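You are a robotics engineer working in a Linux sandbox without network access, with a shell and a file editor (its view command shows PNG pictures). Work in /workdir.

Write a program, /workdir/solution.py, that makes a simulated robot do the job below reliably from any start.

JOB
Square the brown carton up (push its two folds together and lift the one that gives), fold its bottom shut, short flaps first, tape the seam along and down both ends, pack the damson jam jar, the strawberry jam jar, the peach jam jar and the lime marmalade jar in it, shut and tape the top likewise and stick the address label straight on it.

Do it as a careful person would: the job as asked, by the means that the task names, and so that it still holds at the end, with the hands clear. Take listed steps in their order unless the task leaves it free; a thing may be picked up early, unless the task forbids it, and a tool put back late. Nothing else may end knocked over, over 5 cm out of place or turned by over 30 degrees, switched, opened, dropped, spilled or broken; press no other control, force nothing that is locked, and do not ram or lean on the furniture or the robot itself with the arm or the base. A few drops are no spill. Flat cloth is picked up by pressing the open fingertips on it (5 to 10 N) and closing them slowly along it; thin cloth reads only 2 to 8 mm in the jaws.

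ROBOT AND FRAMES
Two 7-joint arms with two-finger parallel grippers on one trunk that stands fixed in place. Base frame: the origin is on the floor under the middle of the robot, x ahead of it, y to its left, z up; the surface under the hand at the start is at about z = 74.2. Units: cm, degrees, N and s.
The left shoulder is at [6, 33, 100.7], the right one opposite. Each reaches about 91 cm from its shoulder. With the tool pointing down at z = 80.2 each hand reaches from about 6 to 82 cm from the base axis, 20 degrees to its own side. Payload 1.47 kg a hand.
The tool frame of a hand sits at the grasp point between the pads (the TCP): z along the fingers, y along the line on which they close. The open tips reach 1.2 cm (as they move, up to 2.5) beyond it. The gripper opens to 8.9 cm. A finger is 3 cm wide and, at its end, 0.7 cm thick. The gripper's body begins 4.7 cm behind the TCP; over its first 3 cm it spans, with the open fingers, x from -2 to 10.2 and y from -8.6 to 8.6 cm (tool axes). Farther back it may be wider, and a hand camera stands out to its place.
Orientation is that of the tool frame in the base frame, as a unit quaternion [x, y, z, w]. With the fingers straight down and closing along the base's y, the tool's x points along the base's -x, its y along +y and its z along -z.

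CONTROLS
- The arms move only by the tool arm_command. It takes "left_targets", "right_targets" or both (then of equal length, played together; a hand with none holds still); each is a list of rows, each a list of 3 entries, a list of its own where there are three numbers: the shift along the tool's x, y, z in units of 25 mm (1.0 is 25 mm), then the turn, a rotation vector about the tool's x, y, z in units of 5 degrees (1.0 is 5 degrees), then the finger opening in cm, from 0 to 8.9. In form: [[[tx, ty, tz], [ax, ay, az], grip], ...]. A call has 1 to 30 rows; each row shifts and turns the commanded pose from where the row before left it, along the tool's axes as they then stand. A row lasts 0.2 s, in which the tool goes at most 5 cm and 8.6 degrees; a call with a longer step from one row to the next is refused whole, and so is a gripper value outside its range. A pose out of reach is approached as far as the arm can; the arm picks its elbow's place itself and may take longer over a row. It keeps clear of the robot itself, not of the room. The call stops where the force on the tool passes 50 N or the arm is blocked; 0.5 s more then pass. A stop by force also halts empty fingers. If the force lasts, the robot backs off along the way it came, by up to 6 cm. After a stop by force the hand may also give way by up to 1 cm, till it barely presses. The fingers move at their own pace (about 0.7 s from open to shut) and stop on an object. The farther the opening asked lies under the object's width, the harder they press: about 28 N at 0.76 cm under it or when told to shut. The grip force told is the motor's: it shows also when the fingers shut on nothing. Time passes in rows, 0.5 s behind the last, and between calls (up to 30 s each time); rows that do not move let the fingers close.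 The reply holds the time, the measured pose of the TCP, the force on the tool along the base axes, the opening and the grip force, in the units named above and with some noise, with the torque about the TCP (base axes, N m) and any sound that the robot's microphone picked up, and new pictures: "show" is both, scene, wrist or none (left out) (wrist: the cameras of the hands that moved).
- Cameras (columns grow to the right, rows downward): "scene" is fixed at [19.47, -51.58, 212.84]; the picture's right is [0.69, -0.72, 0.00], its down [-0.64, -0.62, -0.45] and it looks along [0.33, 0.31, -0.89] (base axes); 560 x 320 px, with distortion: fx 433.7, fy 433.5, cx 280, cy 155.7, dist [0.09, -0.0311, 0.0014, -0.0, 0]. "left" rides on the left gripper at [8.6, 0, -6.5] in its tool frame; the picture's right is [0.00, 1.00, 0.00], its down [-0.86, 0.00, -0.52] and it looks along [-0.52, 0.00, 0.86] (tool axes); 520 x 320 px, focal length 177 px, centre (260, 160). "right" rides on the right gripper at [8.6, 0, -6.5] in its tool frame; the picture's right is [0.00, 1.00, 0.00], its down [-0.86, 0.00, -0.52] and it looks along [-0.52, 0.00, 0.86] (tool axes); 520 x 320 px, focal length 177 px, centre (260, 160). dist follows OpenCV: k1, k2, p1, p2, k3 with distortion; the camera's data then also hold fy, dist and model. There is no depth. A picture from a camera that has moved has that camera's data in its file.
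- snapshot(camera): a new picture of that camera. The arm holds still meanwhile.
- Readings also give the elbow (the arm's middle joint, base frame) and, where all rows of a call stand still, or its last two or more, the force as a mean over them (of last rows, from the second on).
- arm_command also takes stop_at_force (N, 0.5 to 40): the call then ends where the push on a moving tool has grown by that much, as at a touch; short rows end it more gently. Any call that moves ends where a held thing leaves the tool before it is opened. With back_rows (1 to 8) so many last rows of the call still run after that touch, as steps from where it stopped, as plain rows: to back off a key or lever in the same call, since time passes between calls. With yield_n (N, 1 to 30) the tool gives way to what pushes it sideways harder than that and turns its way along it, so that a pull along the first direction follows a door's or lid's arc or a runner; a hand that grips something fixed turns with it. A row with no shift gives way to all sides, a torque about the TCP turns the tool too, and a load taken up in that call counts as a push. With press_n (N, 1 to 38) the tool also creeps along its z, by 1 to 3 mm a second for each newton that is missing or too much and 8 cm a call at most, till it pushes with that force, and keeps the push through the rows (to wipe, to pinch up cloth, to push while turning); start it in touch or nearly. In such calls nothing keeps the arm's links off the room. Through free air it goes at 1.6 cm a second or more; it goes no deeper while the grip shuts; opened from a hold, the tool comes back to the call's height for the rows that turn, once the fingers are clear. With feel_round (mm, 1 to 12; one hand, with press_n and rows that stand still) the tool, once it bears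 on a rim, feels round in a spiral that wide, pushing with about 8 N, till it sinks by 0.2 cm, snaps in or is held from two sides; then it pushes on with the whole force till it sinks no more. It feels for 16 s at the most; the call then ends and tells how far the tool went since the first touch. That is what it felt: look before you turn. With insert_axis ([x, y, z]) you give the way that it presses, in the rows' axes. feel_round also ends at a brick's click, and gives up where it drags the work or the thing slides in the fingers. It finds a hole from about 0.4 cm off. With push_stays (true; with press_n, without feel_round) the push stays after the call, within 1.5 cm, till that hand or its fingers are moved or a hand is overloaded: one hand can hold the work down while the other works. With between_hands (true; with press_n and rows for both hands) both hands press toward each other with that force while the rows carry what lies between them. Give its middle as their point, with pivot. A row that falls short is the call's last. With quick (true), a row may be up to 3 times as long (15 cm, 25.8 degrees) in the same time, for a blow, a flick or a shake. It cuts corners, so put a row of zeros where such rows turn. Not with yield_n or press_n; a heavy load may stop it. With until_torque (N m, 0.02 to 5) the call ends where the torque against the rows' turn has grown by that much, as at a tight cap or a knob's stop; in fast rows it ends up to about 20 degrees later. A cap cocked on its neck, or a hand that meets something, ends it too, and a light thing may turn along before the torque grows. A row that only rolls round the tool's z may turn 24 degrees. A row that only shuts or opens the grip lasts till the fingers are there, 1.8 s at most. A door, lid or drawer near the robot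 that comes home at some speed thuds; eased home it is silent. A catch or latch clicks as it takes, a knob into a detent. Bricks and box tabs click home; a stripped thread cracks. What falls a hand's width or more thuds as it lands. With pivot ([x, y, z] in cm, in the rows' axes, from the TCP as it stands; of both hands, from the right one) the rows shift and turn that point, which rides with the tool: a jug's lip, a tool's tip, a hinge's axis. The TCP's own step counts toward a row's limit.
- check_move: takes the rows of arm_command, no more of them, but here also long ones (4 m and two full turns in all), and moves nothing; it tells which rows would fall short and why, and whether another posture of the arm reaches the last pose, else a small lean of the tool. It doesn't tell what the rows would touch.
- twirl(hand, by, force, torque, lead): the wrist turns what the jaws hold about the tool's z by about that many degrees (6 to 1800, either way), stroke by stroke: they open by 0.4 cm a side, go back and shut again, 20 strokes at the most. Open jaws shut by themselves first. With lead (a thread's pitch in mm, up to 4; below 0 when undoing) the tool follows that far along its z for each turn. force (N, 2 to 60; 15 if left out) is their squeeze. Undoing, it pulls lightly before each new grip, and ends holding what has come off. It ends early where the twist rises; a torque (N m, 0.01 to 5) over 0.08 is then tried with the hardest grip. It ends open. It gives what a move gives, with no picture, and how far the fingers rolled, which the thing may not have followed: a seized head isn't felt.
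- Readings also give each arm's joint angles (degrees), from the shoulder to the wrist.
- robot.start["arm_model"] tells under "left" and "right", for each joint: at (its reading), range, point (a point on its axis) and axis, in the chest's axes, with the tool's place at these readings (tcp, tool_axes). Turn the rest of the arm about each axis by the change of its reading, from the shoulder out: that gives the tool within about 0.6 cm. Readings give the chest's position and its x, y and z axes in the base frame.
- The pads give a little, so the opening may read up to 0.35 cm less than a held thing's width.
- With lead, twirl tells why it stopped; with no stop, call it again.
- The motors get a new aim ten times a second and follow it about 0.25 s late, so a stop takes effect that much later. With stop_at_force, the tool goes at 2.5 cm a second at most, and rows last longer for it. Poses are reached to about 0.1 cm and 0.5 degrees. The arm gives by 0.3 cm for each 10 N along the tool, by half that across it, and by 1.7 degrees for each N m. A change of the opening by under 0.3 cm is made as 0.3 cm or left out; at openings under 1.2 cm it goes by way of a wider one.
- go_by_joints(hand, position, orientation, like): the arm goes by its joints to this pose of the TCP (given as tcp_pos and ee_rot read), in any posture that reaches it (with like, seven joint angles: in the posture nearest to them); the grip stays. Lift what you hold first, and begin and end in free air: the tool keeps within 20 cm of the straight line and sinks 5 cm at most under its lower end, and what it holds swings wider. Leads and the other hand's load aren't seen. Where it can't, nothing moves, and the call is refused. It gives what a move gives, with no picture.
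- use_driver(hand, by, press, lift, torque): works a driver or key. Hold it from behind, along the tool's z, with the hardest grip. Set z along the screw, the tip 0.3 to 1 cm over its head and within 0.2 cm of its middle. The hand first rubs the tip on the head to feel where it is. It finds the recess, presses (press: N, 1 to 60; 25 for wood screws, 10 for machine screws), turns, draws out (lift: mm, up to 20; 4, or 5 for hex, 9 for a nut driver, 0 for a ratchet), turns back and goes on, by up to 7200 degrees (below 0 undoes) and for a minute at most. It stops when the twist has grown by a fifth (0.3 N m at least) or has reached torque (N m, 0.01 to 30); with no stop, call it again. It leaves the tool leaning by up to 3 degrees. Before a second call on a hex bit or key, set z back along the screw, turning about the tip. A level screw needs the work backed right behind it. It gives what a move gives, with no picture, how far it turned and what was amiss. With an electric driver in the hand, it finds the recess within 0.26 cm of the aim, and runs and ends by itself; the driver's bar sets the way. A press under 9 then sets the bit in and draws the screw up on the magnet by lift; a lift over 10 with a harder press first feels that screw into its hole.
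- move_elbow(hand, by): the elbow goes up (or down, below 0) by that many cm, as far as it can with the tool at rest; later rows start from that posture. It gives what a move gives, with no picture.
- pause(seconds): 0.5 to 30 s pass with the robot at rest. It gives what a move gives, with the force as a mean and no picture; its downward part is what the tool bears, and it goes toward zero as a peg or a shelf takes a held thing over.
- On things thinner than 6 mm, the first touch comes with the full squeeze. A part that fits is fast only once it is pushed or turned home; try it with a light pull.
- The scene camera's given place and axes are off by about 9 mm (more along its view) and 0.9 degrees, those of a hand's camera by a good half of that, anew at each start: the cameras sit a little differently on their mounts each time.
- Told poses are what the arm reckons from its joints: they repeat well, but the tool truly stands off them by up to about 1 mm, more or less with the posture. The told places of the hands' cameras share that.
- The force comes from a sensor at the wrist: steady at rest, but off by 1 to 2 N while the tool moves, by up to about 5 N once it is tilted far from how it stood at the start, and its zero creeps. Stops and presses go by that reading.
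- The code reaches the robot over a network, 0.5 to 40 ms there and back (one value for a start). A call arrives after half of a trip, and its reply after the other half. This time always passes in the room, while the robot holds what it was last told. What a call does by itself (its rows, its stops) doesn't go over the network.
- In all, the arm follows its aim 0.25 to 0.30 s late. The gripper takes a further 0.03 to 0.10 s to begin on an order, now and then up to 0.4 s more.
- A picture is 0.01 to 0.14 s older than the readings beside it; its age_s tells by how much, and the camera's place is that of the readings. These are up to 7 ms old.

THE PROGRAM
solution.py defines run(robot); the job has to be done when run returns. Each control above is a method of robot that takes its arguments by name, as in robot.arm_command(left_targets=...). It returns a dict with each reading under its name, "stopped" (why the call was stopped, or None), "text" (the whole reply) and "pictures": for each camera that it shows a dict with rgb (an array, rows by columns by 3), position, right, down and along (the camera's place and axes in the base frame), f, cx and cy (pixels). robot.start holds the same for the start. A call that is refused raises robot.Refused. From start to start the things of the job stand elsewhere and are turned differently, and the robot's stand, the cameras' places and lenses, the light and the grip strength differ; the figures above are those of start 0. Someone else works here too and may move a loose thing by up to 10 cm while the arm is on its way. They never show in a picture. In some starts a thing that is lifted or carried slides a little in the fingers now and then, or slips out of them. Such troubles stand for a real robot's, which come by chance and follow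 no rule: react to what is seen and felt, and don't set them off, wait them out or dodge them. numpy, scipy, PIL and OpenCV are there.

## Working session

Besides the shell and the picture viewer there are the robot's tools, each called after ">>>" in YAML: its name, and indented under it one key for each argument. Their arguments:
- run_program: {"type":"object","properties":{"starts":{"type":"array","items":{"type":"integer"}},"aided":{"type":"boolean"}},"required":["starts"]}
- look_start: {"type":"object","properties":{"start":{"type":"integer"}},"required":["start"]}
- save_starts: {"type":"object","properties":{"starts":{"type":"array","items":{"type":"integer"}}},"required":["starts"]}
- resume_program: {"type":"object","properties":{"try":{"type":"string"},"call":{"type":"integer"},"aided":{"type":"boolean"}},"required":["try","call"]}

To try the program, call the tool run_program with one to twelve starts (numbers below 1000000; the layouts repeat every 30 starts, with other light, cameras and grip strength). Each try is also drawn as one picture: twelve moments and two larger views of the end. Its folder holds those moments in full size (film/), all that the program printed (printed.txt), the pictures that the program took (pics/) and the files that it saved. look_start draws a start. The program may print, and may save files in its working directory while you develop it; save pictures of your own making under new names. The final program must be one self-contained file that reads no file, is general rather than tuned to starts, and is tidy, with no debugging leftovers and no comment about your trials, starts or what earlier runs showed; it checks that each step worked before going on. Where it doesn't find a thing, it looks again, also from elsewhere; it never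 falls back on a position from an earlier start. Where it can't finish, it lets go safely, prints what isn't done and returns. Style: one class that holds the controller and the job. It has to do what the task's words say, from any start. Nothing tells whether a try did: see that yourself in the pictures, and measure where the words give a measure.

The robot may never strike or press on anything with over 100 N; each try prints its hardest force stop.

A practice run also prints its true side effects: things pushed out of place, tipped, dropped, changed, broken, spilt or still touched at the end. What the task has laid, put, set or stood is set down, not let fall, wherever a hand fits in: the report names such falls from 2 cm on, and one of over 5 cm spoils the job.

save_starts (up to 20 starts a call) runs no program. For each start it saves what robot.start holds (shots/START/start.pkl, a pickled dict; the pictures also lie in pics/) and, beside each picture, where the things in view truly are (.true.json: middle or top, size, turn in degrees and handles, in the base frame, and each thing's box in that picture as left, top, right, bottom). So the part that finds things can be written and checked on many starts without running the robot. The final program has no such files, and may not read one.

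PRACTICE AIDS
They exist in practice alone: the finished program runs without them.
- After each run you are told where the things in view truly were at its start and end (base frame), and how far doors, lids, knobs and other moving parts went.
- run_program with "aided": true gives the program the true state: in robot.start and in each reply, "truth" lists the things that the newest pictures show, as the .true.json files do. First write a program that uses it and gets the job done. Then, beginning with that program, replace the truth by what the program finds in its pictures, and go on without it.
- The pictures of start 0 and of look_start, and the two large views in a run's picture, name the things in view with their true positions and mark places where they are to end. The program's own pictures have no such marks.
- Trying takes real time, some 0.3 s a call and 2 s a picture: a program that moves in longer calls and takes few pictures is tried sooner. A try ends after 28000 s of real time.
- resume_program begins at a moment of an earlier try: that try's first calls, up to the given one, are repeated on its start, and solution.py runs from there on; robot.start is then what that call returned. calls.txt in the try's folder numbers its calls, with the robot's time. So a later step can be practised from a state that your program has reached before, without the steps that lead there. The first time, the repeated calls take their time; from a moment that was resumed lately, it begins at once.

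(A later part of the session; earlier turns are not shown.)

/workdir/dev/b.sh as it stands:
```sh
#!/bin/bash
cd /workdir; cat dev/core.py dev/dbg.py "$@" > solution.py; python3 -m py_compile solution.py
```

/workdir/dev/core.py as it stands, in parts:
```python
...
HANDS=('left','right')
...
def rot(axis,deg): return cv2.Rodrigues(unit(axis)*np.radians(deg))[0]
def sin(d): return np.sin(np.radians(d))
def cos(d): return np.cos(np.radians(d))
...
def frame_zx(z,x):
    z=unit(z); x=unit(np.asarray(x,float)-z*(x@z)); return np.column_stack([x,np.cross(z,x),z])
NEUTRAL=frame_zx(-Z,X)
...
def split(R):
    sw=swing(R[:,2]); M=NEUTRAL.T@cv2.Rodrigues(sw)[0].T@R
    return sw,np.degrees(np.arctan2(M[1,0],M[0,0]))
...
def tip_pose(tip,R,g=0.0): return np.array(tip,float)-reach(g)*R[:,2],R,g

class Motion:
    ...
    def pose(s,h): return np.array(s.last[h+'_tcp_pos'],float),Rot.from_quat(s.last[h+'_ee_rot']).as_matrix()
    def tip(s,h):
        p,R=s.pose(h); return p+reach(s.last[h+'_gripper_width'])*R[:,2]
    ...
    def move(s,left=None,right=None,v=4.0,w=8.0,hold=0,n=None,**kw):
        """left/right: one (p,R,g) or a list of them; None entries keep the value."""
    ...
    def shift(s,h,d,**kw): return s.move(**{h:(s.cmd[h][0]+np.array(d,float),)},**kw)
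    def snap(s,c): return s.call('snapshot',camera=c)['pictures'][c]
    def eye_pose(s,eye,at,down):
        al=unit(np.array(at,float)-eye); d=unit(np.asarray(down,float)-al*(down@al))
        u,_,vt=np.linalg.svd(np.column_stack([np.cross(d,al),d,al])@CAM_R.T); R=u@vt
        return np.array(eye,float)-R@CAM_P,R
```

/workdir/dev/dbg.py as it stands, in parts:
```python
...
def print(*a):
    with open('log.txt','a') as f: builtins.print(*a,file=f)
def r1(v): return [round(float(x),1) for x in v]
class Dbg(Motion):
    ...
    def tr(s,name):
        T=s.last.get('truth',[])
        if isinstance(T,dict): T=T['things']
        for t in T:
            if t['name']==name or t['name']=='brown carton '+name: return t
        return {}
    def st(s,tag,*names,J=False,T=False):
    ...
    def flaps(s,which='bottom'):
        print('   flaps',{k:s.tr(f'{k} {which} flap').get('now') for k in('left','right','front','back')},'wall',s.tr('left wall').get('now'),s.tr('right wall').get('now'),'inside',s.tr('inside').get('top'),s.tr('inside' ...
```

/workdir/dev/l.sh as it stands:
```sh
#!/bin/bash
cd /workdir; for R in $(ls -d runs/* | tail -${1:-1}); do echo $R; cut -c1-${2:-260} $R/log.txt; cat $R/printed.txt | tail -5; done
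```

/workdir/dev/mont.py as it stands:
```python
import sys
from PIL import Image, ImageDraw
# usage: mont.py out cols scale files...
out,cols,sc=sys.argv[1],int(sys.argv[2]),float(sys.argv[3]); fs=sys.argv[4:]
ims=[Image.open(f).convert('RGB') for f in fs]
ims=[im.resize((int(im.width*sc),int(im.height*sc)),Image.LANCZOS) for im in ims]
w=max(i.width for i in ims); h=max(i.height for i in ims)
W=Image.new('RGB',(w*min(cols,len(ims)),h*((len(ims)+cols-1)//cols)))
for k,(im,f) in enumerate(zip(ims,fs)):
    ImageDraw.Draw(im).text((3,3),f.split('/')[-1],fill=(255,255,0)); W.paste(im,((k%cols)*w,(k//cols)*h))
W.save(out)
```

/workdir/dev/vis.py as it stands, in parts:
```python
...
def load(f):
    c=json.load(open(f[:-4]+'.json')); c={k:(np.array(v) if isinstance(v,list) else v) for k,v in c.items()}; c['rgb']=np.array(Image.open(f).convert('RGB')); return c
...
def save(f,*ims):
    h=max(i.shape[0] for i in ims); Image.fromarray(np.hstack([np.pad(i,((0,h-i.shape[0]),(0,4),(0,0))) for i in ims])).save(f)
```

View /workdir/v/a.png

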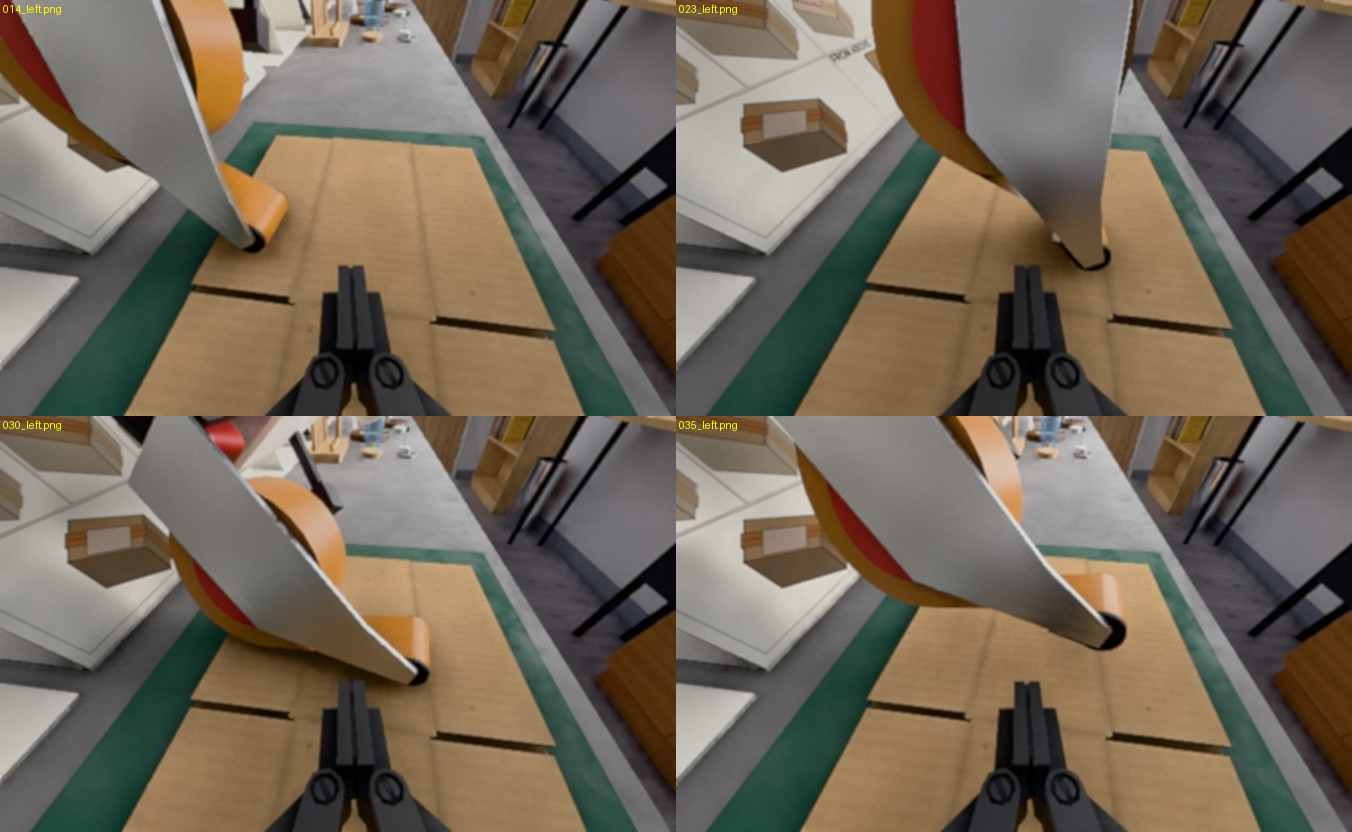

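```bash
cd /workdir && python3 -c "
from PIL import Image
P='runs/015_start0/pics/'
a=Image.open(P+'023_left.png').crop((240,120,370,230)).resize((650,550),Image.LANCZOS)
b=Image.open(P+'035_left.png').crop((240,100,370,210)).resize((650,550),Image.LANCZOS)
c=Image.open(P+'024_right.png').resize((650,400)); d=Image.open(P+'036_scene.png').crop((200,100,480,280)).resize((650,400),Image.LANCZOS)
W=Image.new('RGB',(1300,950)); W.paste(a,(0,0)); W.paste(b,(650,0)); W.paste(c,(0,550)); W.paste(d,(650,550)); W.save('v/a.png')"; ls runs/004_start0/pics/*.png | tr '\n' ' '
```

```text
runs/004_start0/pics/000_left.png runs/004_start0/pics/000_right.png runs/004_start0/pics/000_scene.png runs/004_start0/pics/004_right.png runs/004_start0/pics/007_right.png runs/004_start0/pics/009_right.png runs/004_start0/pics/011_right.png runs/004_start0/pics/014_right.png runs/004_start0/pics/016_right.png runs/004_start0/pics/018_right.png runs/004_start0/pics/021_right.png runs/004_start0/pics/025_left.png runs/004_start0/pics/026_scene.png 
```

View /workdir/v/a.png

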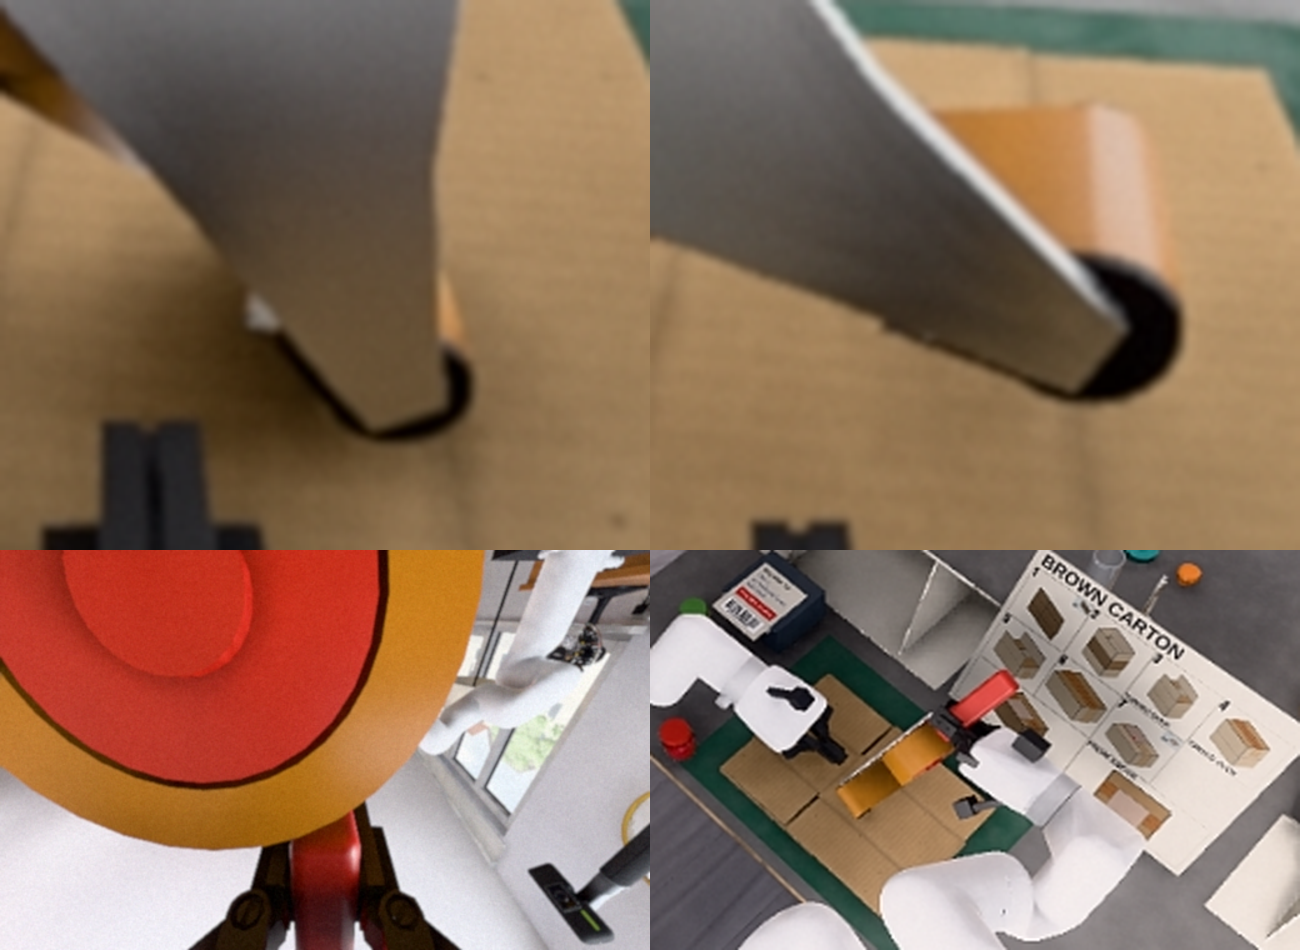

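```bash
cd /workdir && cat > dev/e7.py <<'EOF'
def run(robot):
    b=Dbg(robot); roller=np.array([18.6,3.26,0])
    def gun(at,phi,psi=0):
        R=rot(X,psi)@rot(Y,-phi)@frame_zx(Y,-Z); return np.array(at)-R@roller,R
    def S(tag): print(tag,r1(b.pose('right')[0]),b.last['right_contact_force'],b.last['right_torque'],[l for l in b.last['text'].split('\n') if 'ound' in l])
    b.snap('scene'); print(b.tr('red tape gun')); b.snap('right')
    b.move(left=(*b.eye_pose(np.array([48,-21,92.]),[68,-25,85],-Z),0)); b.snap('left')
    b.move(left=(*b.eye_pose(np.array([58,-9,92.]),[62,-25,72],-Z),0))
    for phi,psi,dz,xs in((0,-5,0.5,(69,57)),(-25,-5,0.4,(69,57)),(25,-5,0.4,(69,57)),(0,-10,0.4,(69,57)),(0,-5,0.4,(57,69))):
        b.move(right=gun([xs[0],-25,79.5],phi,psi)); S('free')
        b.move(right=gun([xs[0],-25,75],phi,psi),stop_at_force=4); S('touch')
        b.shift('right',-dz*Z,hold=4); S('press')
        b.shift('right',(xs[1]-xs[0])*X/2,v=0.6); S('half')
        b.shift('right',(xs[1]-xs[0])*X/2,v=0.6); S('end')
        b.shift('right',3*Z,v=1); S('up'); b.snap('left'); print(b.tr('red tape gun'))
EOF
dev/b.sh dev/e7.py; grep -n "" runs/015_start0/calls.txt | head -9
```

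```text
1:1 5.2 s arm_command
2:2 7.7 s arm_command
3:3 9.7 s arm_command
4:4 12.0 s arm_command
5:5 18.6 s arm_command
6:6 19.3 s arm_command
7:7 24.1 s arm_command
8:8 25.1 s arm_command
9:9 26.6 s arm_command
```

>>> resume_program:
  try: "015_start0"
  call: 7
  aided: true

```text
start 0: the program ran to its end; ended at 91 s after 40 calls; force stops 0; side effects: jp gun is still touched; picture: runs/016_start0/film.png
truly, at the start (base frame, cm): brown carton middle [60.0, -11.0, 74.4], turned -90.0 degrees; damson jam jar middle [53.1, 16.0, 77.1], turned -117.0 degrees; brown carton inside top [56.0, -11.0, 81.5], turned -90.0 degrees; strawberry jam jar middle [47.0, 5.7, 77.2], turned 133.0 degrees; peach jam jar middle [49.5, 25.4, 77.1], turned 138.0 degrees; lime marmalade jar middle [63.3, 19.9, 77.1], turned 174.0 degrees; address label middle [71.0, 13.0, 81.5], turned -90.0 degrees; brown carton left bottom flap middle [52.3, -8.0, 75.0], turned to 0.0 degrees (shut 90.0, open 0.0); brown carton front bottom flap middle [51.9, -11.0, 74.4], turned to 0.0 degrees (shut 90.0, open 0.0); brown carton back bottom flap middle [51.9, -25.0, 75.3], turned to 0.0 degrees (shut 90.0, open 0.0); brown carton left wall middle [60.0, -8.0, 75.0], turned to 2.0 degrees (shut 90.0, open 0.0); brown carton back wall middle [60.0, -25.0, 75.3], turned to 178.0 degrees (shut 90.0, open 0.0); brown carton left top flap middle [67.7, -8.0, 75.0], turned to 0.0 degrees (shut 90.0, open 0.0); brown carton front top flap middle [68.1, -11.0, 74.4], turned to 0.0 degrees (shut 90.0, open 0.0); brown carton back top flap middle [68.1, -25.0, 75.3], turned to 0.0 degrees (shut 90.0, open 0.0)
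truly, at the end (base frame, cm): brown carton inside top [56.0, -11.0, 81.5], turned -90.0 degrees; strawberry jam jar middle [44.1, 1.6, 77.2], turned 175.0 degrees; lime marmalade jar middle [63.3, 19.9, 77.1], turned 174.0 degrees; address label middle [71.0, 13.0, 81.5], turned -90.0 degrees; red tape gun middle [74.0, -22.8, 93.4], turned 92.0 degrees; brown carton left wall middle [60.0, -8.0, 75.0], turned to 2.0 degrees (shut 90.0, open 0.0); brown carton front bottom flap middle [51.9, -11.0, 74.4], turned to 0.0 degrees (shut 90.0, open 0.0); brown carton left bottom flap middle [52.3, -8.0, 75.0], turned to 0.0 degrees (shut 90.0, open 0.0); brown carton left top flap middle [67.7, -8.0, 75.0], turned to 0.0 degrees (shut 90.0, open 0.0); brown carton front top flap middle [68.1, -11.0, 74.4], turned to 0.1 degrees (shut 90.0, open 0.0); brown carton back wall middle [60.0, -25.0, 75.3], turned to 178.0 degrees (shut 90.0, open 0.0); brown carton back bottom flap middle [51.9, -25.0, 75.3], turned to 0.0 degrees (shut 90.0, open 0.0); brown carton back top flap middle [68.1, -25.0, 75.2], turned to 0.4 degrees (shut 90.0, open 0.0); carton leaflet middle [91.4, -38.0, 87.3], turned -90.0 degrees; label feeder middle [73.6, 13.0, 77.7], turned -90.0 degrees; biscuit press leaflet middle [90.6, 6.0, 87.3], turned 90.0 degrees
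truly, parts that move: brown carton left bottom flap turns from 90 (shut) to 0 (open) degrees: 0 at the start, 0 to 0 on the way, 0 at the end; brown carton front bottom flap turns from 90 (shut) to 0 (open) degrees: 0 at the start, 0 to 0 on the way, 0 at the end; brown carton back bottom flap turns from 90 (shut) to 0 (open) degrees: 0 at the start, 0 to 0 on the way, 0 at the end; brown carton left wall turns from 90 (shut) to 0 (open) degrees: 2 at the start, 2 to 2 on the way, 2 at the end; brown carton back wall turns from 90 (shut) to 0 (open) degrees: 178 at the start, 178 to 178 on the way, 178 at the end; brown carton left top flap turns from 90 (shut) to 0 (open) degrees: 0 at the start, 0 to 0 on the way, 0 at the end; brown carton front top flap turns from 90 (shut) to 0 (open) degrees: 0 at the start, 0 to 0.1 on the way, 0.1 at the end; brown carton back top flap turns from 90 (shut) to 0 (open) degrees: 0 at the start, 0 to 0.6 on the way, 0.4 at the end
```

```bash
cd /workdir && dev/l.sh 1 250; python3 dev/mont.py v/a.png 3 0.9 $(ls runs/016_start0/pics/*left.png | tail -6)
```

```text
runs/016_start0
{'name': 'red tape gun', 'centre': [73.0, -24.0, 99.7], 'size': [30.7, 12.5, 5.8], 'yaw': 90.0, 'tilt': 105, 'foot_top_z': [84.1, 115.3], 'handles': [[71.3, -26.4, 108.7]]}
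  !! 3  ['left hand out of reach, approached as far as the arm can: row 22 (row 22: the arm is stretched; short by 0.4 cm and 3.0 degrees)'] [[52.6, 102.7, 54.8, 30.9, 7.4, -72.8, -60.1]]
free [72.3, -23.3, 98.1] [1.3, -0.2, -2.8] [-0.22, 0.09, 0.18] []
touch [72.3, -23.2, 95.5] [1.4, -0.6, -1.9] [-0.12, 0.16, 0.21] []
press [72.3, -23.3, 95.5] [1.3, -0.5, 4.5] [-0.13, 0.34, 0.19] []
half [66.3, -23.3, 95.5] [1.7, -0.6, 5.7] [-0.1, 0.2, 0.1] []
end [60.4, -23.3, 95.5] [1.5, -0.9, 7.1] [-0.19, 0.22, 0.09] []
up [60.3, -23.3, 98.0] [0.9, -0.3, -3.7] [-0.13, 0.1, 0.14] []
{'name': 'red tape gun', 'centre': [62.0, -22.6, 93.2], 'size': [30.7, 12.5, 5.8], 'yaw': 91.0, 'tilt': 100, 'foot_top_z': [77.6, 108.9], 'handles': [[60.3, -24.2, 102.5]]}
  !! 13  ['right hand out of reach, approached as far as the arm can: row 5 (row 5: the arm is stretched; short by 3.4 cm and 4.0 degrees)'] [[-11.4, 81.1, -12.2, 22.8, 93.6, 104.4, 95.3]]
free [76.5, -23.7, 95.4] [0.8, -0.5, -3.6] [-0.15, -0.01, 0.12] []
  !! 14  ['right hand out of reach, approached as far as the arm can: row 1 (row 1: the arm is stretched; short by 2.9 cm and 2.0 degrees)'] [[-10.8, 79.6, -13.1, 25.7, 94.3, 104.6, 94.3]]
touch [76.4, -23.7, 95.3] [1.0, 0.0, -3.6] [-0.16, -0.02, 0.15] []
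press [76.5, -23.8, 94.9] [1.0, -0.3, -3.5] [-0.17, 0.0, 0.15] []
half [70.5, -23.8, 94.9] [1.0, -0.8, -3.1] [-0.23, -0.01, 0.16] []
end [64.5, -23.7, 95.1] [0.8, 0.5, -3.3] [-0.18, -0.01, 0.12] []
up [64.5, -23.7, 97.9] [1.2, -0.4, -3.4] [-0.18, 0.0, 0.19] []
{'name': 'red tape gun', 'centre': [64.5, -23.0, 92.9], 'size': [30.7, 12.5, 5.8], 'yaw': 152.0, 'tilt': 99, 'foot_top_z': [76.1, 109.7], 'handles': [[66.1, -24.6, 102.1]]}
free [64.2, -23.4, 97.8] [1.3, -0.3, -3.2] [-0.2, 0.22, 0.19] []
touch [64.2, -23.4, 95.1] [0.9, -0.3, -1.5] [-0.14, 0.08, 0.12] []
press [64.3, -23.4, 95.0] [0.1, -0.7, 3.7] [-0.13, 0.0, 0.13] []
half [58.2, -23.4, 95.0] [1.9, -0.5, 3.7] [-0.08, -0.34, 0.15] []
end [52.3, -23.3, 95.1] [1.8, -0.8, 3.5] [-0.16, -0.28, 0.14] []
up [52.2, -23.4, 97.9] [1.0, -0.4, -3.2] [-0.21, 0.21, 0.15] []
{'name': 'red tape gun', 'centre': [55.8, -22.6, 94.3], 'size': [30.7, 12.5, 5.8], 'yaw': 23.0, 'tilt': 98, 'foot_top_z': [77.5, 111.1], 'handles': [[50.3, -24.3, 101.9]]}
free [72.3, -21.7, 97.8] [0.8, -0.3, -3.4] [-0.16, 0.12, 0.14] []
touch [72.2, -21.8, 95.5] [1.0, -0.5, -1.8] [-0.18, 0.19, 0.16] []
press [72.3, -21.7, 95.5] [1.2, -0.9, 3.4] [-0.2, 0.3, 0.16] []
half [66.3, -21.7, 95.5] [1.8, -0.5, 4.7] [-0.23, 0.21, 0.17] []
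end [60.4, -21.8, 95.5] [1.7, -0.8, 5.3] [-0.29, 0.2, 0.13] []
up [60.2, -21.8, 98.0] [0.7, -0.2, -3.5] [-0.14, 0.11, 0.11] []
{'name': 'red tape gun', 'centre': [61.9, -21.6, 93.3], 'size': [30.7, 12.5, 5.8], 'yaw': 102.0, 'tilt': 93, 'foot_top_z': [77.7, 108.8], 'handles': [[60.2, -22.2, 102.6]]}
free [60.3, -23.4, 98.0] [0.7, -0.2, -2.8] [-0.24, 0.1, 0.11] []
touch [60.3, -23.4, 95.5] [0.8, -0.1, -1.2] [-0.2, 0.19, 0.15] []
press [60.3, -23.4, 95.5] [0.9, -0.8, 5.2] [-0.21, 0.37, 0.16] []
half [66.2, -23.3, 95.5] [0.0, -0.8, 4.4] [-0.18, 0.54, 0.15] []
end [72.2, -23.4, 95.4] [0.2, -0.8, 4.3] [-0.22, 0.51, 0.15] []
up [72.3, -23.4, 98.1] [1.0, -0.4, -3.6] [-0.15, 0.09, 0.16] []
{'name': 'red tape gun', 'centre': [74.0, -22.8, 93.4], 'size': [30.7, 12.5, 5.8], 'yaw': 92.0, 'tilt': 98, 'foot_top_z': [77.8, 109.0], 'handles': [[72.3, -24.1, 102.7]]}
```

View /workdir/v/a.png

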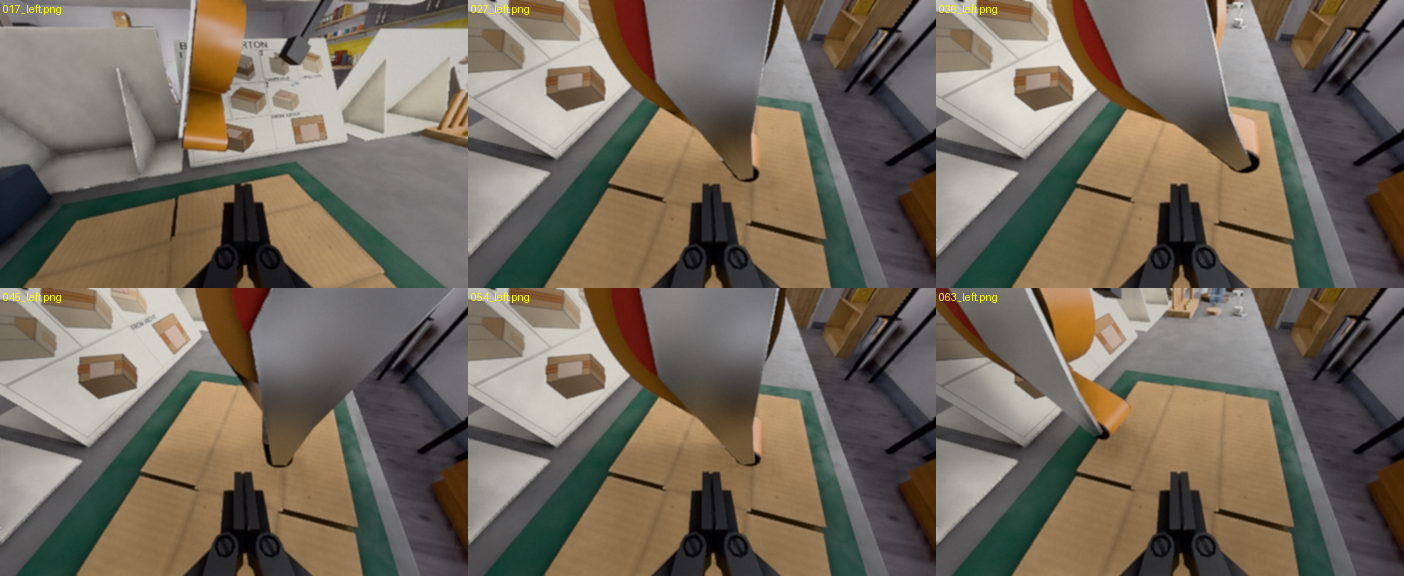

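```bash
cd /workdir
python3 - <<'EOF'
import json,glob,numpy as np
for k in range(30):
    T={}
    for f in glob.glob(f'shots/{k}/pics/*.true.json'):
        for t in json.load(open(f))['things']: T[t['name']]=t
    g=lambda n:(np.round(T[n]['centre'][:2]).astype(int).tolist() if n in T else None)
    ins=T['brown carton inside']; y=np.radians(ins['yaw']+90); h=np.array([np.cos(y),np.sin(y)]); a=np.array([-h[1],h[0]])
    c=np.array(ins['top'][:2])+4*h-7*a
    print(k,np.round(c).astype(int).tolist(),int(ins['yaw']+90),'gun',g('red tape gun'),T.get('red tape gun',{}).get('yaw'),'lab',g('address label'),T.get('address label',{}).get('yaw'),*[str(g(n)).replace(' ','') for n in('damson jam jar','strawberry jam jar','peach jam jar','lime marmalade jar')])
EOF
```

```text
0 [60, -18] 0 gun None None lab [71, 13] -90.0 [53,16] [47,6] [50,25] [63,20]
1 [55, -23] 0 gun None None lab [66, 8] -90.0 [42,15] [51,21] [44,6] [57,5]
2 [68, -20] -7 gun None None lab [76, 8] -90.0 [56,11] [58,2] [64,21] [65,2]
3 [67, -21] 18 gun None None lab [68, 7] -92.0 [45,10] [56,6] [57,19] [47,21]
4 [67, -21] 15 gun None None lab [71, 13] -90.0 [54,23] [52,14] [61,10] [67,24]
5 [52, -29] -19 gun None None lab [66, 3] -90.0 [49,4] [41,-1] [56,2] [48,17]
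6 [60, -13] 0 gun None None lab [71, 18] -90.0 [49,30] [59,31] [49,11] [59,14]
7 [69, -22] -17 gun None None lab [76, 8] -90.0 [64,18] [57,7] [67,11] [67,3]
8 [62, -27] 19 gun None None lab [69, 2] -89.0 [48,16] [53,4] [73,13] [58,16]
9 [65, -32] -2 gun None None lab [71, -2] -90.0 [48,9] [53,-3] [58,11] [62,0]
10 [68, -10] 11 gun None None lab [75, 18] -87.0 [54,20] [64,22] [64,14] [72,29]
11 [71, -31] 13 gun None None lab [71, 3] -87.0 [59,0] [60,17] [71,18] [59,8]
12 [64, -22] 24 gun None None lab [74, 13] -83.0 [54,25] [56,6] [66,26] [58,15]
13 [68, -26] -13 gun None None lab [80, 8] -88.0 [62,13] [60,2] [82,20] [69,6]
14 [54, -22] 28 gun None None lab [66, 13] -90.0 [49,20] [58,26] [46,11] [55,11]
15 [62, -35] -17 gun None None lab [74, -2] -82.0 [64,12] [51,5] [52,-3] [60,0]
16 [62, -27] 0 gun None None lab [75, 8] -85.0 [53,16] [53,4] [65,18] [63,5]
17 [59, -29] -18 gun None None lab [71, 3] -90.0 [58,3] [49,4] [54,14] [69,16]
18 [65, -33] -15 gun None None lab [71, 4] -86.0 [53,2] [61,-6] [53,-6] [60,11]
19 [67, -19] 1 gun None None lab [86, 13] -90.0 [65,21] [65,11] [75,24] [74,10]
20 [68, -34] 2 gun None None lab [81, 0] -89.0 [59,5] [59,-5] [67,11] [70,-2]
21 [60, -17] -6 gun None None lab [75, 12] -92.0 [60,25] [53,12] [73,24] [61,8]
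22 [69, -25] -17 gun [73, -58] 11.0 lab [81, 8] -90.0 [60,21] [60,8] [71,21] [68,4]
23 [58, -19] -19 gun None None lab [71, 13] -90.0 [52,20] [60,9] [50,9] [64,24]
24 [63, -13] 6 gun None None lab [76, 18] -90.0 [54,29] [51,10] [65,32] [64,14]
25 [62, -14] -16 gun None None lab [75, 19] -90.0 [54,13] [67,31] [55,22] [64,15]
26 [65, -18] 0 gun None None lab [76, 13] -90.0 [54,23] [66,17] [69,24] [55,7]
27 [65, -16] 2 gun None None lab [76, 18] -90.0 [67,31] [54,24] [66,17] [58,16]
28 [66, -38] -8 gun None None lab [79, -1] -87.0 [60,-6] [58,11] [69,10] [68,-9]
29 [58, -33] 19 gun None None lab [65, 4] -82.0 [49,7] [42,2] [64,17] [51,-2]
```

```bash
cd /workdir
cat > dev/e8.py <<'EOF'
def run(robot):
    b=Dbg(robot); N=('left wall','back wall')
    def W(tag):
        b.st(tag); print('      wall',b.tr('left wall').get('now'),b.tr('inside').get('top'),b.tr('inside').get('yaw'))
    ins=b.tr('inside'); yaw=ins['yaw']+90; Ry=rot(Z,yaw); a=Ry@Y; hh=Ry@X
    c=np.array(ins['top'])+4*hh-7*a; c[2]=75.5
    b.move(left=([45,15,105],NEUTRAL,0),right=(c+[0,0,25],Ry@NEUTRAL,7))
    b.move(right=tip_pose(c+Z*2,Ry@NEUTRAL,7)); b.move(right=tip_pose(c-Z,Ry@NEUTRAL,7),stop_at_force=4)
    goal=np.array([56,-21,75.5])
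    p=b.cmd['right'][0].copy(); p[:2]=goal[:2]
    b.move(right=(p,NEUTRAL),v=1,w=3,press_n=6)
    b.shift('right',[0,0,9])
    ins=b.tr('inside'); yaw=ins['yaw']+90; Ry=rot(Z,yaw); a=Ry@Y; hh=Ry@X
    c=np.array(ins['top'])+4*hh-7*a; c[2]=74.2
    g=3.6
    def tool(t): return rot(hh,t)@Ry@NEUTRAL
    RL=tool(-25); RR=tool(28)
    A=c+17.2*a; B=c-17.2*a; off=RR[:,1]*np.sign(RR[:,1]@a)*g/2
    b.move(left=[tip_pose(A+1.5*a+Z*15,RL),tip_pose(A+1.5*a+Z*2,RL)],right=[tip_pose(B-1.2*a+off+Z*12,RR,g),tip_pose(B-1.2*a+off+Z*2,RR,g)])
    for h in HANDS:
        b.shift(h,-3*Z,stop_at_force=3); W('floor'); b.shift(h,0.15*Z)
    for F in (15,25,31,37):
        b.move(left=(None,),right=(None,),n=6,press_n=F,between_hands=True); W('press %d'%F)
    for k in range(4):
        b.move(left=(None,),right=(b.cmd['right'][0]+1.2*Z,),n=4,press_n=F,between_hands=True); W('lift')
    b.snap('scene'); b.snap('right')
    b.move(left=(None,),right=(None,),n=3); W('plain')
EOF
dev/b.sh dev/e8.py
```

```text
(no output)
```

>>> run_program:
  starts: [0]
  aided: true

```text
start 0: the program ran to its end; ended at 34 s after 21 calls; force stops 0; side effects: jam carton right is still touched; jam carton left is still touched; picture: runs/017_start0/film.png
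truly, at the start (base frame, cm): brown carton middle [60.0, -11.0, 74.4], turned -90.0 degrees; damson jam jar middle [53.1, 16.0, 77.1], turned -117.0 degrees; brown carton inside top [56.0, -11.0, 81.5], turned -90.0 degrees; strawberry jam jar middle [47.0, 5.7, 77.2], turned 133.0 degrees; peach jam jar middle [49.5, 25.4, 77.1], turned 138.0 degrees; lime marmalade jar middle [63.3, 19.9, 77.1], turned 174.0 degrees; address label middle [71.0, 13.0, 81.5], turned -90.0 degrees; brown carton left bottom flap middle [52.3, -8.0, 75.0], turned to 0.0 degrees (shut 90.0, open 0.0); brown carton front bottom flap middle [51.9, -11.0, 74.4], turned to 0.0 degrees (shut 90.0, open 0.0); brown carton back bottom flap middle [51.9, -25.0, 75.3], turned to 0.0 degrees (shut 90.0, open 0.0); brown carton left wall middle [60.0, -8.0, 75.0], turned to 2.0 degrees (shut 90.0, open 0.0); brown carton back wall middle [60.0, -25.0, 75.3], turned to 178.0 degrees (shut 90.0, open 0.0); brown carton left top flap middle [67.7, -8.0, 75.0], turned to 0.0 degrees (shut 90.0, open 0.0); brown carton front top flap middle [68.1, -11.0, 74.4], turned to 0.0 degrees (shut 90.0, open 0.0); brown carton back top flap middle [68.1, -25.0, 75.3], turned to 0.0 degrees (shut 90.0, open 0.0)
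truly, at the end (base frame, cm): brown carton middle [57.2, -9.9, 75.7], turned -91.0 degrees; damson jam jar middle [53.1, 16.0, 77.1], turned -117.0 degrees; brown carton inside top [53.3, -8.9, 82.8], turned -91.0 degrees; strawberry jam jar middle [47.0, 5.7, 77.2], turned 133.0 degrees; peach jam jar middle [49.5, 25.4, 77.1], turned 138.0 degrees; lime marmalade jar middle [63.3, 19.9, 77.1], turned 174.0 degrees; address label middle [71.0, 13.0, 81.5], turned -90.0 degrees; brown carton left wall middle [57.2, -6.8, 75.9], turned to 2.0 degrees (shut 90.0, open 0.0); brown carton right wall middle [57.0, -26.7, 78.2], turned to 2.0 degrees (shut 90.0, open 0.0); brown carton left top flap middle [65.0, -6.9, 75.9], turned to 0.0 degrees (shut 90.0, open 0.0); brown carton front top flap middle [65.3, -10.0, 75.7], turned to 0.0 degrees (shut 90.0, open 0.0); brown carton left bottom flap middle [49.5, -6.7, 75.9], turned to 0.0 degrees (shut 90.0, open 0.0); brown carton back wall middle [57.1, -23.6, 78.4], turned to 178.0 degrees (shut 90.0, open 0.0); brown carton front bottom flap middle [49.1, -9.8, 75.7], turned to 0.1 degrees (shut 90.0, open 0.0); brown carton right bottom flap middle [49.3, -26.6, 78.2], turned to 0.0 degrees (shut 90.0, open 0.0); brown carton right top flap middle [64.8, -26.8, 78.2], turned to 0.0 degrees (shut 90.0, open 0.0)
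truly, parts that move: brown carton left bottom flap turns from 90 (shut) to 0 (open) degrees: 0 at the start, 0 to 0 on the way, 0 at the end; brown carton front bottom flap turns from 90 (shut) to 0 (open) degrees: 0 at the start, 0 to 0.1 on the way, 0.1 at the end; brown carton back bottom flap turns from 90 (shut) to 0 (open) degrees: 0 at the start, 0 to 0 on the way, -0 at the end; brown carton left wall turns from 90 (shut) to 0 (open) degrees: 2 at the start, 2 to 2 on the way, 2 at the end; brown carton back wall turns from 90 (shut) to 0 (open) degrees: 178 at the start, 178 to 178 on the way, 178 at the end; brown carton left top flap turns from 90 (shut) to 0 (open) degrees: 0 at the start, 0 to 0 on the way, 0 at the end; brown carton front top flap turns from 90 (shut) to 0 (open) degrees: 0 at the start, 0 to 0 on the way, 0 at the end; brown carton back top flap turns from 90 (shut) to 0 (open) degrees: 0 at the start, 0 to 0 on the way, -0 at the end
```

```bash
cd /workdir && dev/l.sh 1 250
```

```text
runs/017_start0
7 floor L [56.9,-1.6,74.3] F [-0.3,0.0,0.8] w0.0 R [56.5,-37.4,76.7] F [-0.1,-0.6,0.3] w3.6
      wall 2.0 [52.8, -13.5, 81.5] -90.0
9 floor L [56.8,-1.7,74.4] F [-0.4,-0.3,0.3] w0.0 R [56.5,-37.4,75.3] F [-0.1,-0.2,0.5] w3.6
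      wall 2.0 [52.8, -13.5, 81.5] -90.0
11 press 15 L [57.2,-3.4,74.4] F [-0.5,12.6,1.7] w0.0 R [56.6,-35.8,75.4] F [0.1,-12.8,0.0] w3.8
      wall 2.0 [53.0, -13.6, 81.6] -91.0
12 press 25 L [57.6,-3.6,74.6] F [-1.3,24.7,6.5] w0.0 R [56.6,-35.7,75.6] F [-0.1,-24.9,0.0] w4.0
      wall 2.0 [53.3, -13.6, 81.6] -91.0
13 press 31 L [57.7,-3.7,74.6] F [-3.4,32.3,9.9] w0.0 R [56.7,-35.7,75.6] F [0.6,-30.3,0.6] w4.2
      wall 2.0 [53.4, -13.6, 81.6] -91.0
14 press 37 L [57.9,-3.8,74.6] F [-3.0,37.0,10.5] w0.0 R [56.7,-35.7,75.6] F [0.3,-36.0,0.0] w4.3
      wall 2.0 [53.6, -13.7, 81.6] -92.0
15 lift L [58.0,-3.8,74.6] F [-2.9,37.5,9.2] w0.0 R [56.8,-35.6,76.9] F [0.1,-36.5,1.2] w4.3
      wall 2.0 [53.6, -13.4, 82.0] -92.0
16 lift L [58.0,-3.8,74.6] F [-1.8,37.8,8.9] w0.0 R [56.9,-35.6,78.1] F [0.4,-35.0,2.8] w4.2
      wall 2.0 [53.7, -13.1, 82.4] -92.0
17 lift L [57.6,-7.7,75.9] F [-1.4,13.5,17.4] w0.0 R [56.6,-32.4,78.8] F [-0.6,-19.4,-0.7] w3.9
      wall 2.0 [53.0, -10.4, 82.9] -90.0
  !! 18 stopped in row 4 (right hand): the held thing left the tool; the commanded pose is now the measured one [] [[24.2, 41.6, 11.9, 94.6, 22.9, 32.1, 14.9], [17.4, 25.7, -29.2, 114.7, 47.2, 57.7, -40.1]]
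18 lift L [58.0,-8.8,76.4] F [-0.2,-0.2,0.8] w0.0 R [56.6,-31.7,79.1] F [0.4,-1.1,-0.3] w3.6
      wall 2.0 [53.2, -9.0, 82.8] -91.0
21 plain L [58.0,-8.7,76.4] F [0.3,0.3,1.5] w0.0 R [56.6,-31.6,79.2] F [-0.1,-1.0,-0.5] w3.6
      wall 2.0 [53.3, -8.9, 82.8] -91.0
```

```bash
cd /workdir && cat > dev/e9.py <<'EOF'
def run(robot):
    b=Dbg(robot)
    def ang(): return b.tr('left wall').get('now') or b.tr('right wall').get('now')
    for tl,tr_,lift in ((0,0,0.8),(20,0,0.8),(-10,0,0.8),(0,-12,0.8),(0,15,0.8),(10,8,0.8),(0,0,3)):
        b.snap('scene')
        ins=b.tr('inside'); yaw=ins['yaw']+90; Ry=rot(Z,yaw); a=Ry@Y; hh=Ry@X
        c=np.array(ins['top'])+4*hh-7*a; c[2]=74.2
        def tool(t): return rot(hh,t)@Ry@NEUTRAL
        RL=tool(-tl); RR=tool(tr_); A=c+17.2*a; B=c-17.2*a
        b.move(left=[tip_pose(A+1.6*a+Z*6,RL),tip_pose(A+1.6*a+Z*1.2,RL)],right=[tip_pose(B-1.6*a+Z*6,RR),tip_pose(B-1.6*a+Z*1.2,RR)])
        for h in HANDS: b.shift(h,-3*Z,stop_at_force=3); b.shift(h,0.1*Z)
        b.move(left=(None,),right=(None,),n=8,press_n=12,between_hands=True)
        b.move(left=(None,),right=(b.cmd['right'][0]+lift*Z,),n=4,press_n=12,between_hands=True)
        out=[ang()]; gap=np.linalg.norm(b.tip('left')-b.tip('right'))
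        for F in (18,22,26,29,32,35,38):
            b.move(left=(None,),right=(None,),n=8,press_n=F,between_hands=True); out.append((F,ang()))
            if ang()>out[0]+0.8: break
        print((tl,tr_,lift),'gap %.2f'%gap,out); b.st('  end')
        b.move(left=(None,),right=(b.cmd['right'][0]-lift*Z,),n=8,press_n=3,between_hands=True)
        b.move(left=(b.cmd['left'][0]+a,),right=(b.cmd['right'][0]-a,),v=0.5)
        b.move(left=(b.cmd['left'][0]+6*Z,),right=(b.cmd['right'][0]+6*Z,))
        if ang()>2.05:
            b.move(right=[tip_pose(c+Z*6,tool(0)),tip_pose(c+Z*2.5,tool(0))]); b.shift('right',-3*Z,stop_at_force=12); b.shift('right',5*Z)
EOF
dev/b.sh dev/e9.py
```

```text
(no output)
```

>>> resume_program:
  try: "017_start0"
  call: 5
  aided: true

```text
start 0: the program ran to its end; ended at 166 s after 104 calls; force stops 0; side effects: none; picture: runs/018_start0/film.png
truly, at the start (base frame, cm): brown carton middle [60.0, -11.0, 74.4], turned -90.0 degrees; damson jam jar middle [53.1, 16.0, 77.1], turned -117.0 degrees; brown carton inside top [56.0, -11.0, 81.5], turned -90.0 degrees; strawberry jam jar middle [47.0, 5.7, 77.2], turned 133.0 degrees; peach jam jar middle [49.5, 25.4, 77.1], turned 138.0 degrees; lime marmalade jar middle [63.3, 19.9, 77.1], turned 174.0 degrees; address label middle [71.0, 13.0, 81.5], turned -90.0 degrees; brown carton left bottom flap middle [52.3, -8.0, 75.0], turned to 0.0 degrees (shut 90.0, open 0.0); brown carton front bottom flap middle [51.9, -11.0, 74.4], turned to 0.0 degrees (shut 90.0, open 0.0); brown carton back bottom flap middle [51.9, -25.0, 75.3], turned to 0.0 degrees (shut 90.0, open 0.0); brown carton left wall middle [60.0, -8.0, 75.0], turned to 2.0 degrees (shut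 90.0, open 0.0); brown carton back wall middle [60.0, -25.0, 75.3], turned to 178.0 degrees (shut 90.0, open 0.0); brown carton left top flap middle [67.7, -8.0, 75.0], turned to 0.0 degrees (shut 90.0, open 0.0); brown carton front top flap middle [68.1, -11.0, 74.4], turned to 0.0 degrees (shut 90.0, open 0.0); brown carton back top flap middle [68.1, -25.0, 75.3], turned to 0.0 degrees (shut 90.0, open 0.0)
truly, at the end (base frame, cm): brown carton middle [56.7, -10.8, 74.4], turned -90.0 degrees; damson jam jar middle [53.1, 16.0, 77.1], turned -117.0 degrees; brown carton inside top [52.7, -10.8, 81.5], turned -90.0 degrees; strawberry jam jar middle [47.0, 5.7, 77.2], turned 133.0 degrees; peach jam jar middle [49.5, 25.4, 77.1], turned 138.0 degrees; lime marmalade jar middle [63.3, 19.9, 77.1], turned 174.0 degrees; address label middle [71.0, 13.0, 81.5], turned -90.0 degrees; brown carton left wall middle [56.7, -7.8, 75.0], turned to 2.0 degrees (shut 90.0, open 0.0); brown carton right wall middle [56.7, -27.8, 74.6], turned to 2.0 degrees (shut 90.0, open 0.0); brown carton left bottom flap middle [49.0, -7.8, 75.0], turned to 0.0 degrees (shut 90.0, open 0.0); brown carton left top flap middle [64.5, -7.8, 75.0], turned to 0.0 degrees (shut 90.0, open 0.0); brown carton back wall middle [56.7, -24.8, 75.3], turned to 178.0 degrees (shut 90.0, open 0.0); brown carton right top flap middle [64.4, -27.8, 74.6], turned to -0.0 degrees (shut 90.0, open 0.0); red tape gun middle [63.4, -48.3, 76.9], turned 5.0 degrees; brown carton front bottom flap middle [48.6, -10.8, 74.4], turned to 0.1 degrees (shut 90.0, open 0.0); brown carton front top flap middle [64.8, -10.8, 74.4], turned to 0.0 degrees (shut 90.0, open 0.0)
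truly, parts that move: brown carton left bottom flap turns from 90 (shut) to 0 (open) degrees: 0 at the start, 0 to 0 on the way, 0 at the end; brown carton front bottom flap turns from 90 (shut) to 0 (open) degrees: 0 at the start, 0 to 0.1 on the way, 0.1 at the end; brown carton back bottom flap turns from 90 (shut) to 0 (open) degrees: 0 at the start, 0 to 0 on the way, 0 at the end; brown carton left wall turns from 90 (shut) to 0 (open) degrees: 2 at the start, 2 to 14.8 on the way, 2 at the end; brown carton back wall turns from 90 (shut) to 0 (open) degrees: 178 at the start, 165.2 to 178 on the way, 178 at the end; brown carton left top flap turns from 90 (shut) to 0 (open) degrees: 0 at the start, 0 to 0 on the way, 0 at the end; brown carton front top flap turns from 90 (shut) to 0 (open) degrees: 0 at the start, 0 to 0.1 on the way, 0 at the end; brown carton back top flap turns from 90 (shut) to 0 (open) degrees: 0 at the start, 0 to 0 on the way, 0 at the end
```

```bash
cd /workdir && dev/l.sh 1 250
```

```text
runs/018_start0
(0, 0, 0.8) gap 35.77 [2.0, (18, 5.6)]
9   end L [57.2,-2.7,74.3] F [-1.6,17.7,6.1] w0.0 R [56.8,-38.4,75.2] F [-0.3,-18.2,0.8] w0.0
(20, 0, 0.8) gap 35.63 [2.0, (18, 5.5)]
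21   end L [57.1,-2.4,74.3] F [-1.3,18.2,4.4] w0.0 R [56.7,-38.0,75.1] F [-0.3,-18.2,0.8] w0.0
(-10, 0, 0.8) gap 35.82 [2.0, (18, 2.0), (22, 2.0), (26, 2.0), (29, 2.0), (32, 2.0), (35, 2.0), (38, 2.0)]
39   end L [57.7,-1.9,74.4] F [-2.5,37.8,9.4] w0.0 R [56.6,-37.6,75.1] F [-0.6,-37.6,1.2] w0.0
(0, -12, 0.8) gap 36.01 [2.0, (18, 2.0), (22, 2.1), (26, 5.4)]
53   end L [57.2,-1.3,74.3] F [-3.2,26.4,8.7] w0.0 R [56.6,-37.2,75.2] F [-0.1,-25.4,1.2] w0.0
(0, 15, 0.8) gap 35.02 [2.0, (18, 2.0), (22, 2.0), (26, 2.0), (29, 2.0), (32, 2.0), (35, 2.0), (38, 2.0)]
71   end L [57.7,-1.2,74.2] F [-3.3,38.4,10.3] w0.0 R [56.9,-36.2,75.4] F [-0.5,-37.4,1.5] w0.0
(10, 8, 0.8) gap 35.58 [2.0, (18, 2.0), (22, 2.0), (26, 2.1), (29, 2.1), (32, 2.1), (35, 2.1), (38, 2.1)]
89   end L [57.8,-1.0,74.4] F [-2.6,37.8,10.0] w0.0 R [56.7,-36.4,75.3] F [-0.6,-38.6,1.4] w0.0
(0, 0, 3) gap 35.72 [2.0, (18, 14.8)]
101   end L [57.0,-0.5,74.3] F [-2.2,18.7,6.1] w0.0 R [56.7,-35.8,77.4] F [0.1,-17.8,2.3] w0.0
```

```bash
cd /workdir
cat > dev/e10.py <<'EOF'
def run(robot):
    b=Dbg(robot)
    def W(tag):
        b.st(tag); print('      wall',b.tr('left wall').get('now'),b.tr('right wall').get('now'),b.tr('inside').get('top'),b.tr('inside').get('yaw'))
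    b.snap('scene')
    ins=b.tr('inside'); yaw=ins['yaw']+90; Ry=rot(Z,yaw); a=Ry@Y; hh=Ry@X
    c=np.array(ins['top'])+4*hh-7*a; c[2]=74.2
    def tool(t): return rot(hh,t)@Ry@NEUTRAL
    RL=tool(-10); RR=tool(-3); A=c+17.2*a; B=c-17.2*a
    b.move(left=[tip_pose(A+1.6*a+Z*12,RL),tip_pose(A+1.6*a+Z*1.2,RL)],right=[tip_pose(B-1.6*a+Z*6,RR),tip_pose(B-1.6*a+Z*1.2,RR)])
    for h in HANDS: b.shift(h,-3*Z,stop_at_force=3); b.shift(h,0.1*Z)
    b.move(left=(None,),right=(None,),n=8,press_n=12,between_hands=True); W('p12')
    b.move(left=(None,),right=(b.cmd['right'][0]+1*Z,),n=4,press_n=12,between_hands=True); W('l1')
    b.move(left=(None,),right=(None,),n=5,press_n=22,between_hands=True); W('p22')
    b.move(left=(None,),right=(b.cmd['right'][0]+3*Z,),n=8,press_n=22,between_hands=True); W('l4')
    b.move(left=(None,),right=(None,),n=8,press_n=7,between_hands=True); W('p7')
    b.move(left=(None,),right=(None,),n=3); W('plain')
    tl=b.tip('left'); A=tl-0.9*a; A[2]=74.58; D=A-20*a
    def P(t): return D+14*(-cos(t)*a+sin(t)*Z)
    t0=np.degrees(np.arcsin((b.tip('right')[2]+0.75-74.58)/14)); print('t0',t0)
    def rp(t):
        R=tool(np.interp(t,[20,70],[-3,20])); n=R[:,1]*np.sign(R[:,1]@a)
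        return tip_pose(P(t)-n*0.95+R[:,2]*np.interp(t,[20,50],[0.75,1.5]),R)
    def lp(t): return tip_pose(tl,tool(-np.interp(t,[35,85],[10,40])))
    for t1 in (30,45,60,75,88):
        ts=np.linspace(t0,t1,5)[1:]; b.move(left=[lp(t) for t in ts],right=[rp(t) for t in ts]); W('arc %d'%t1); t0=t1
    b.snap('scene')
    b.move(right=[rp(t) for t in np.arange(84,29,-6)]); W('back')
    b.shift('right',-4*a); W('free'); b.snap('scene')
    g=3.0
    def vp(t,g=3.0,out=0,pre=0):
        bis=-cos(t/2)*a+sin(t/2)*Z; e=-cos(t)*a+sin(t)*Z
        return tip_pose(P(t)+bis*(0.38/sin(t/2)-1.5/np.tan(np.radians(t/2))+out)-pre*e,tool(90-t/2),g)
    t=b.tr('left wall')['now']
    b.move(right=[vp(t,5,6),vp(t,5,0)],v=3); W('V')
    b.move(right=[vp(t+4,3)],n=3); W('V3')
    b.move(right=[vp(x,pre=np.interp(x,[70,88],[0,0.2])) for x in np.linspace(t+8,88,8)]); W('V88')
    b.move(left=(b.cmd['left'][0]+3*a+14*Z,tool(-30))); b.shift('left',10*a+8*Z); W('away')
    for t1 in (100,112,124,134):
        b.move(right=[vp(x,pre=0.2) for x in (t1-8,t1-4,t1)]); W('V%d'%t1)
    b.snap('scene')
    b.move(right=[vp(x,out=0.2) for x in np.arange(130,95,-5)]+[vp(90,4,2),vp(90,4,8)]); W('done'); b.flaps()
    b.snap('scene')
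EOF
dev/b.sh dev/e10.py
```

```text
(no output)
```

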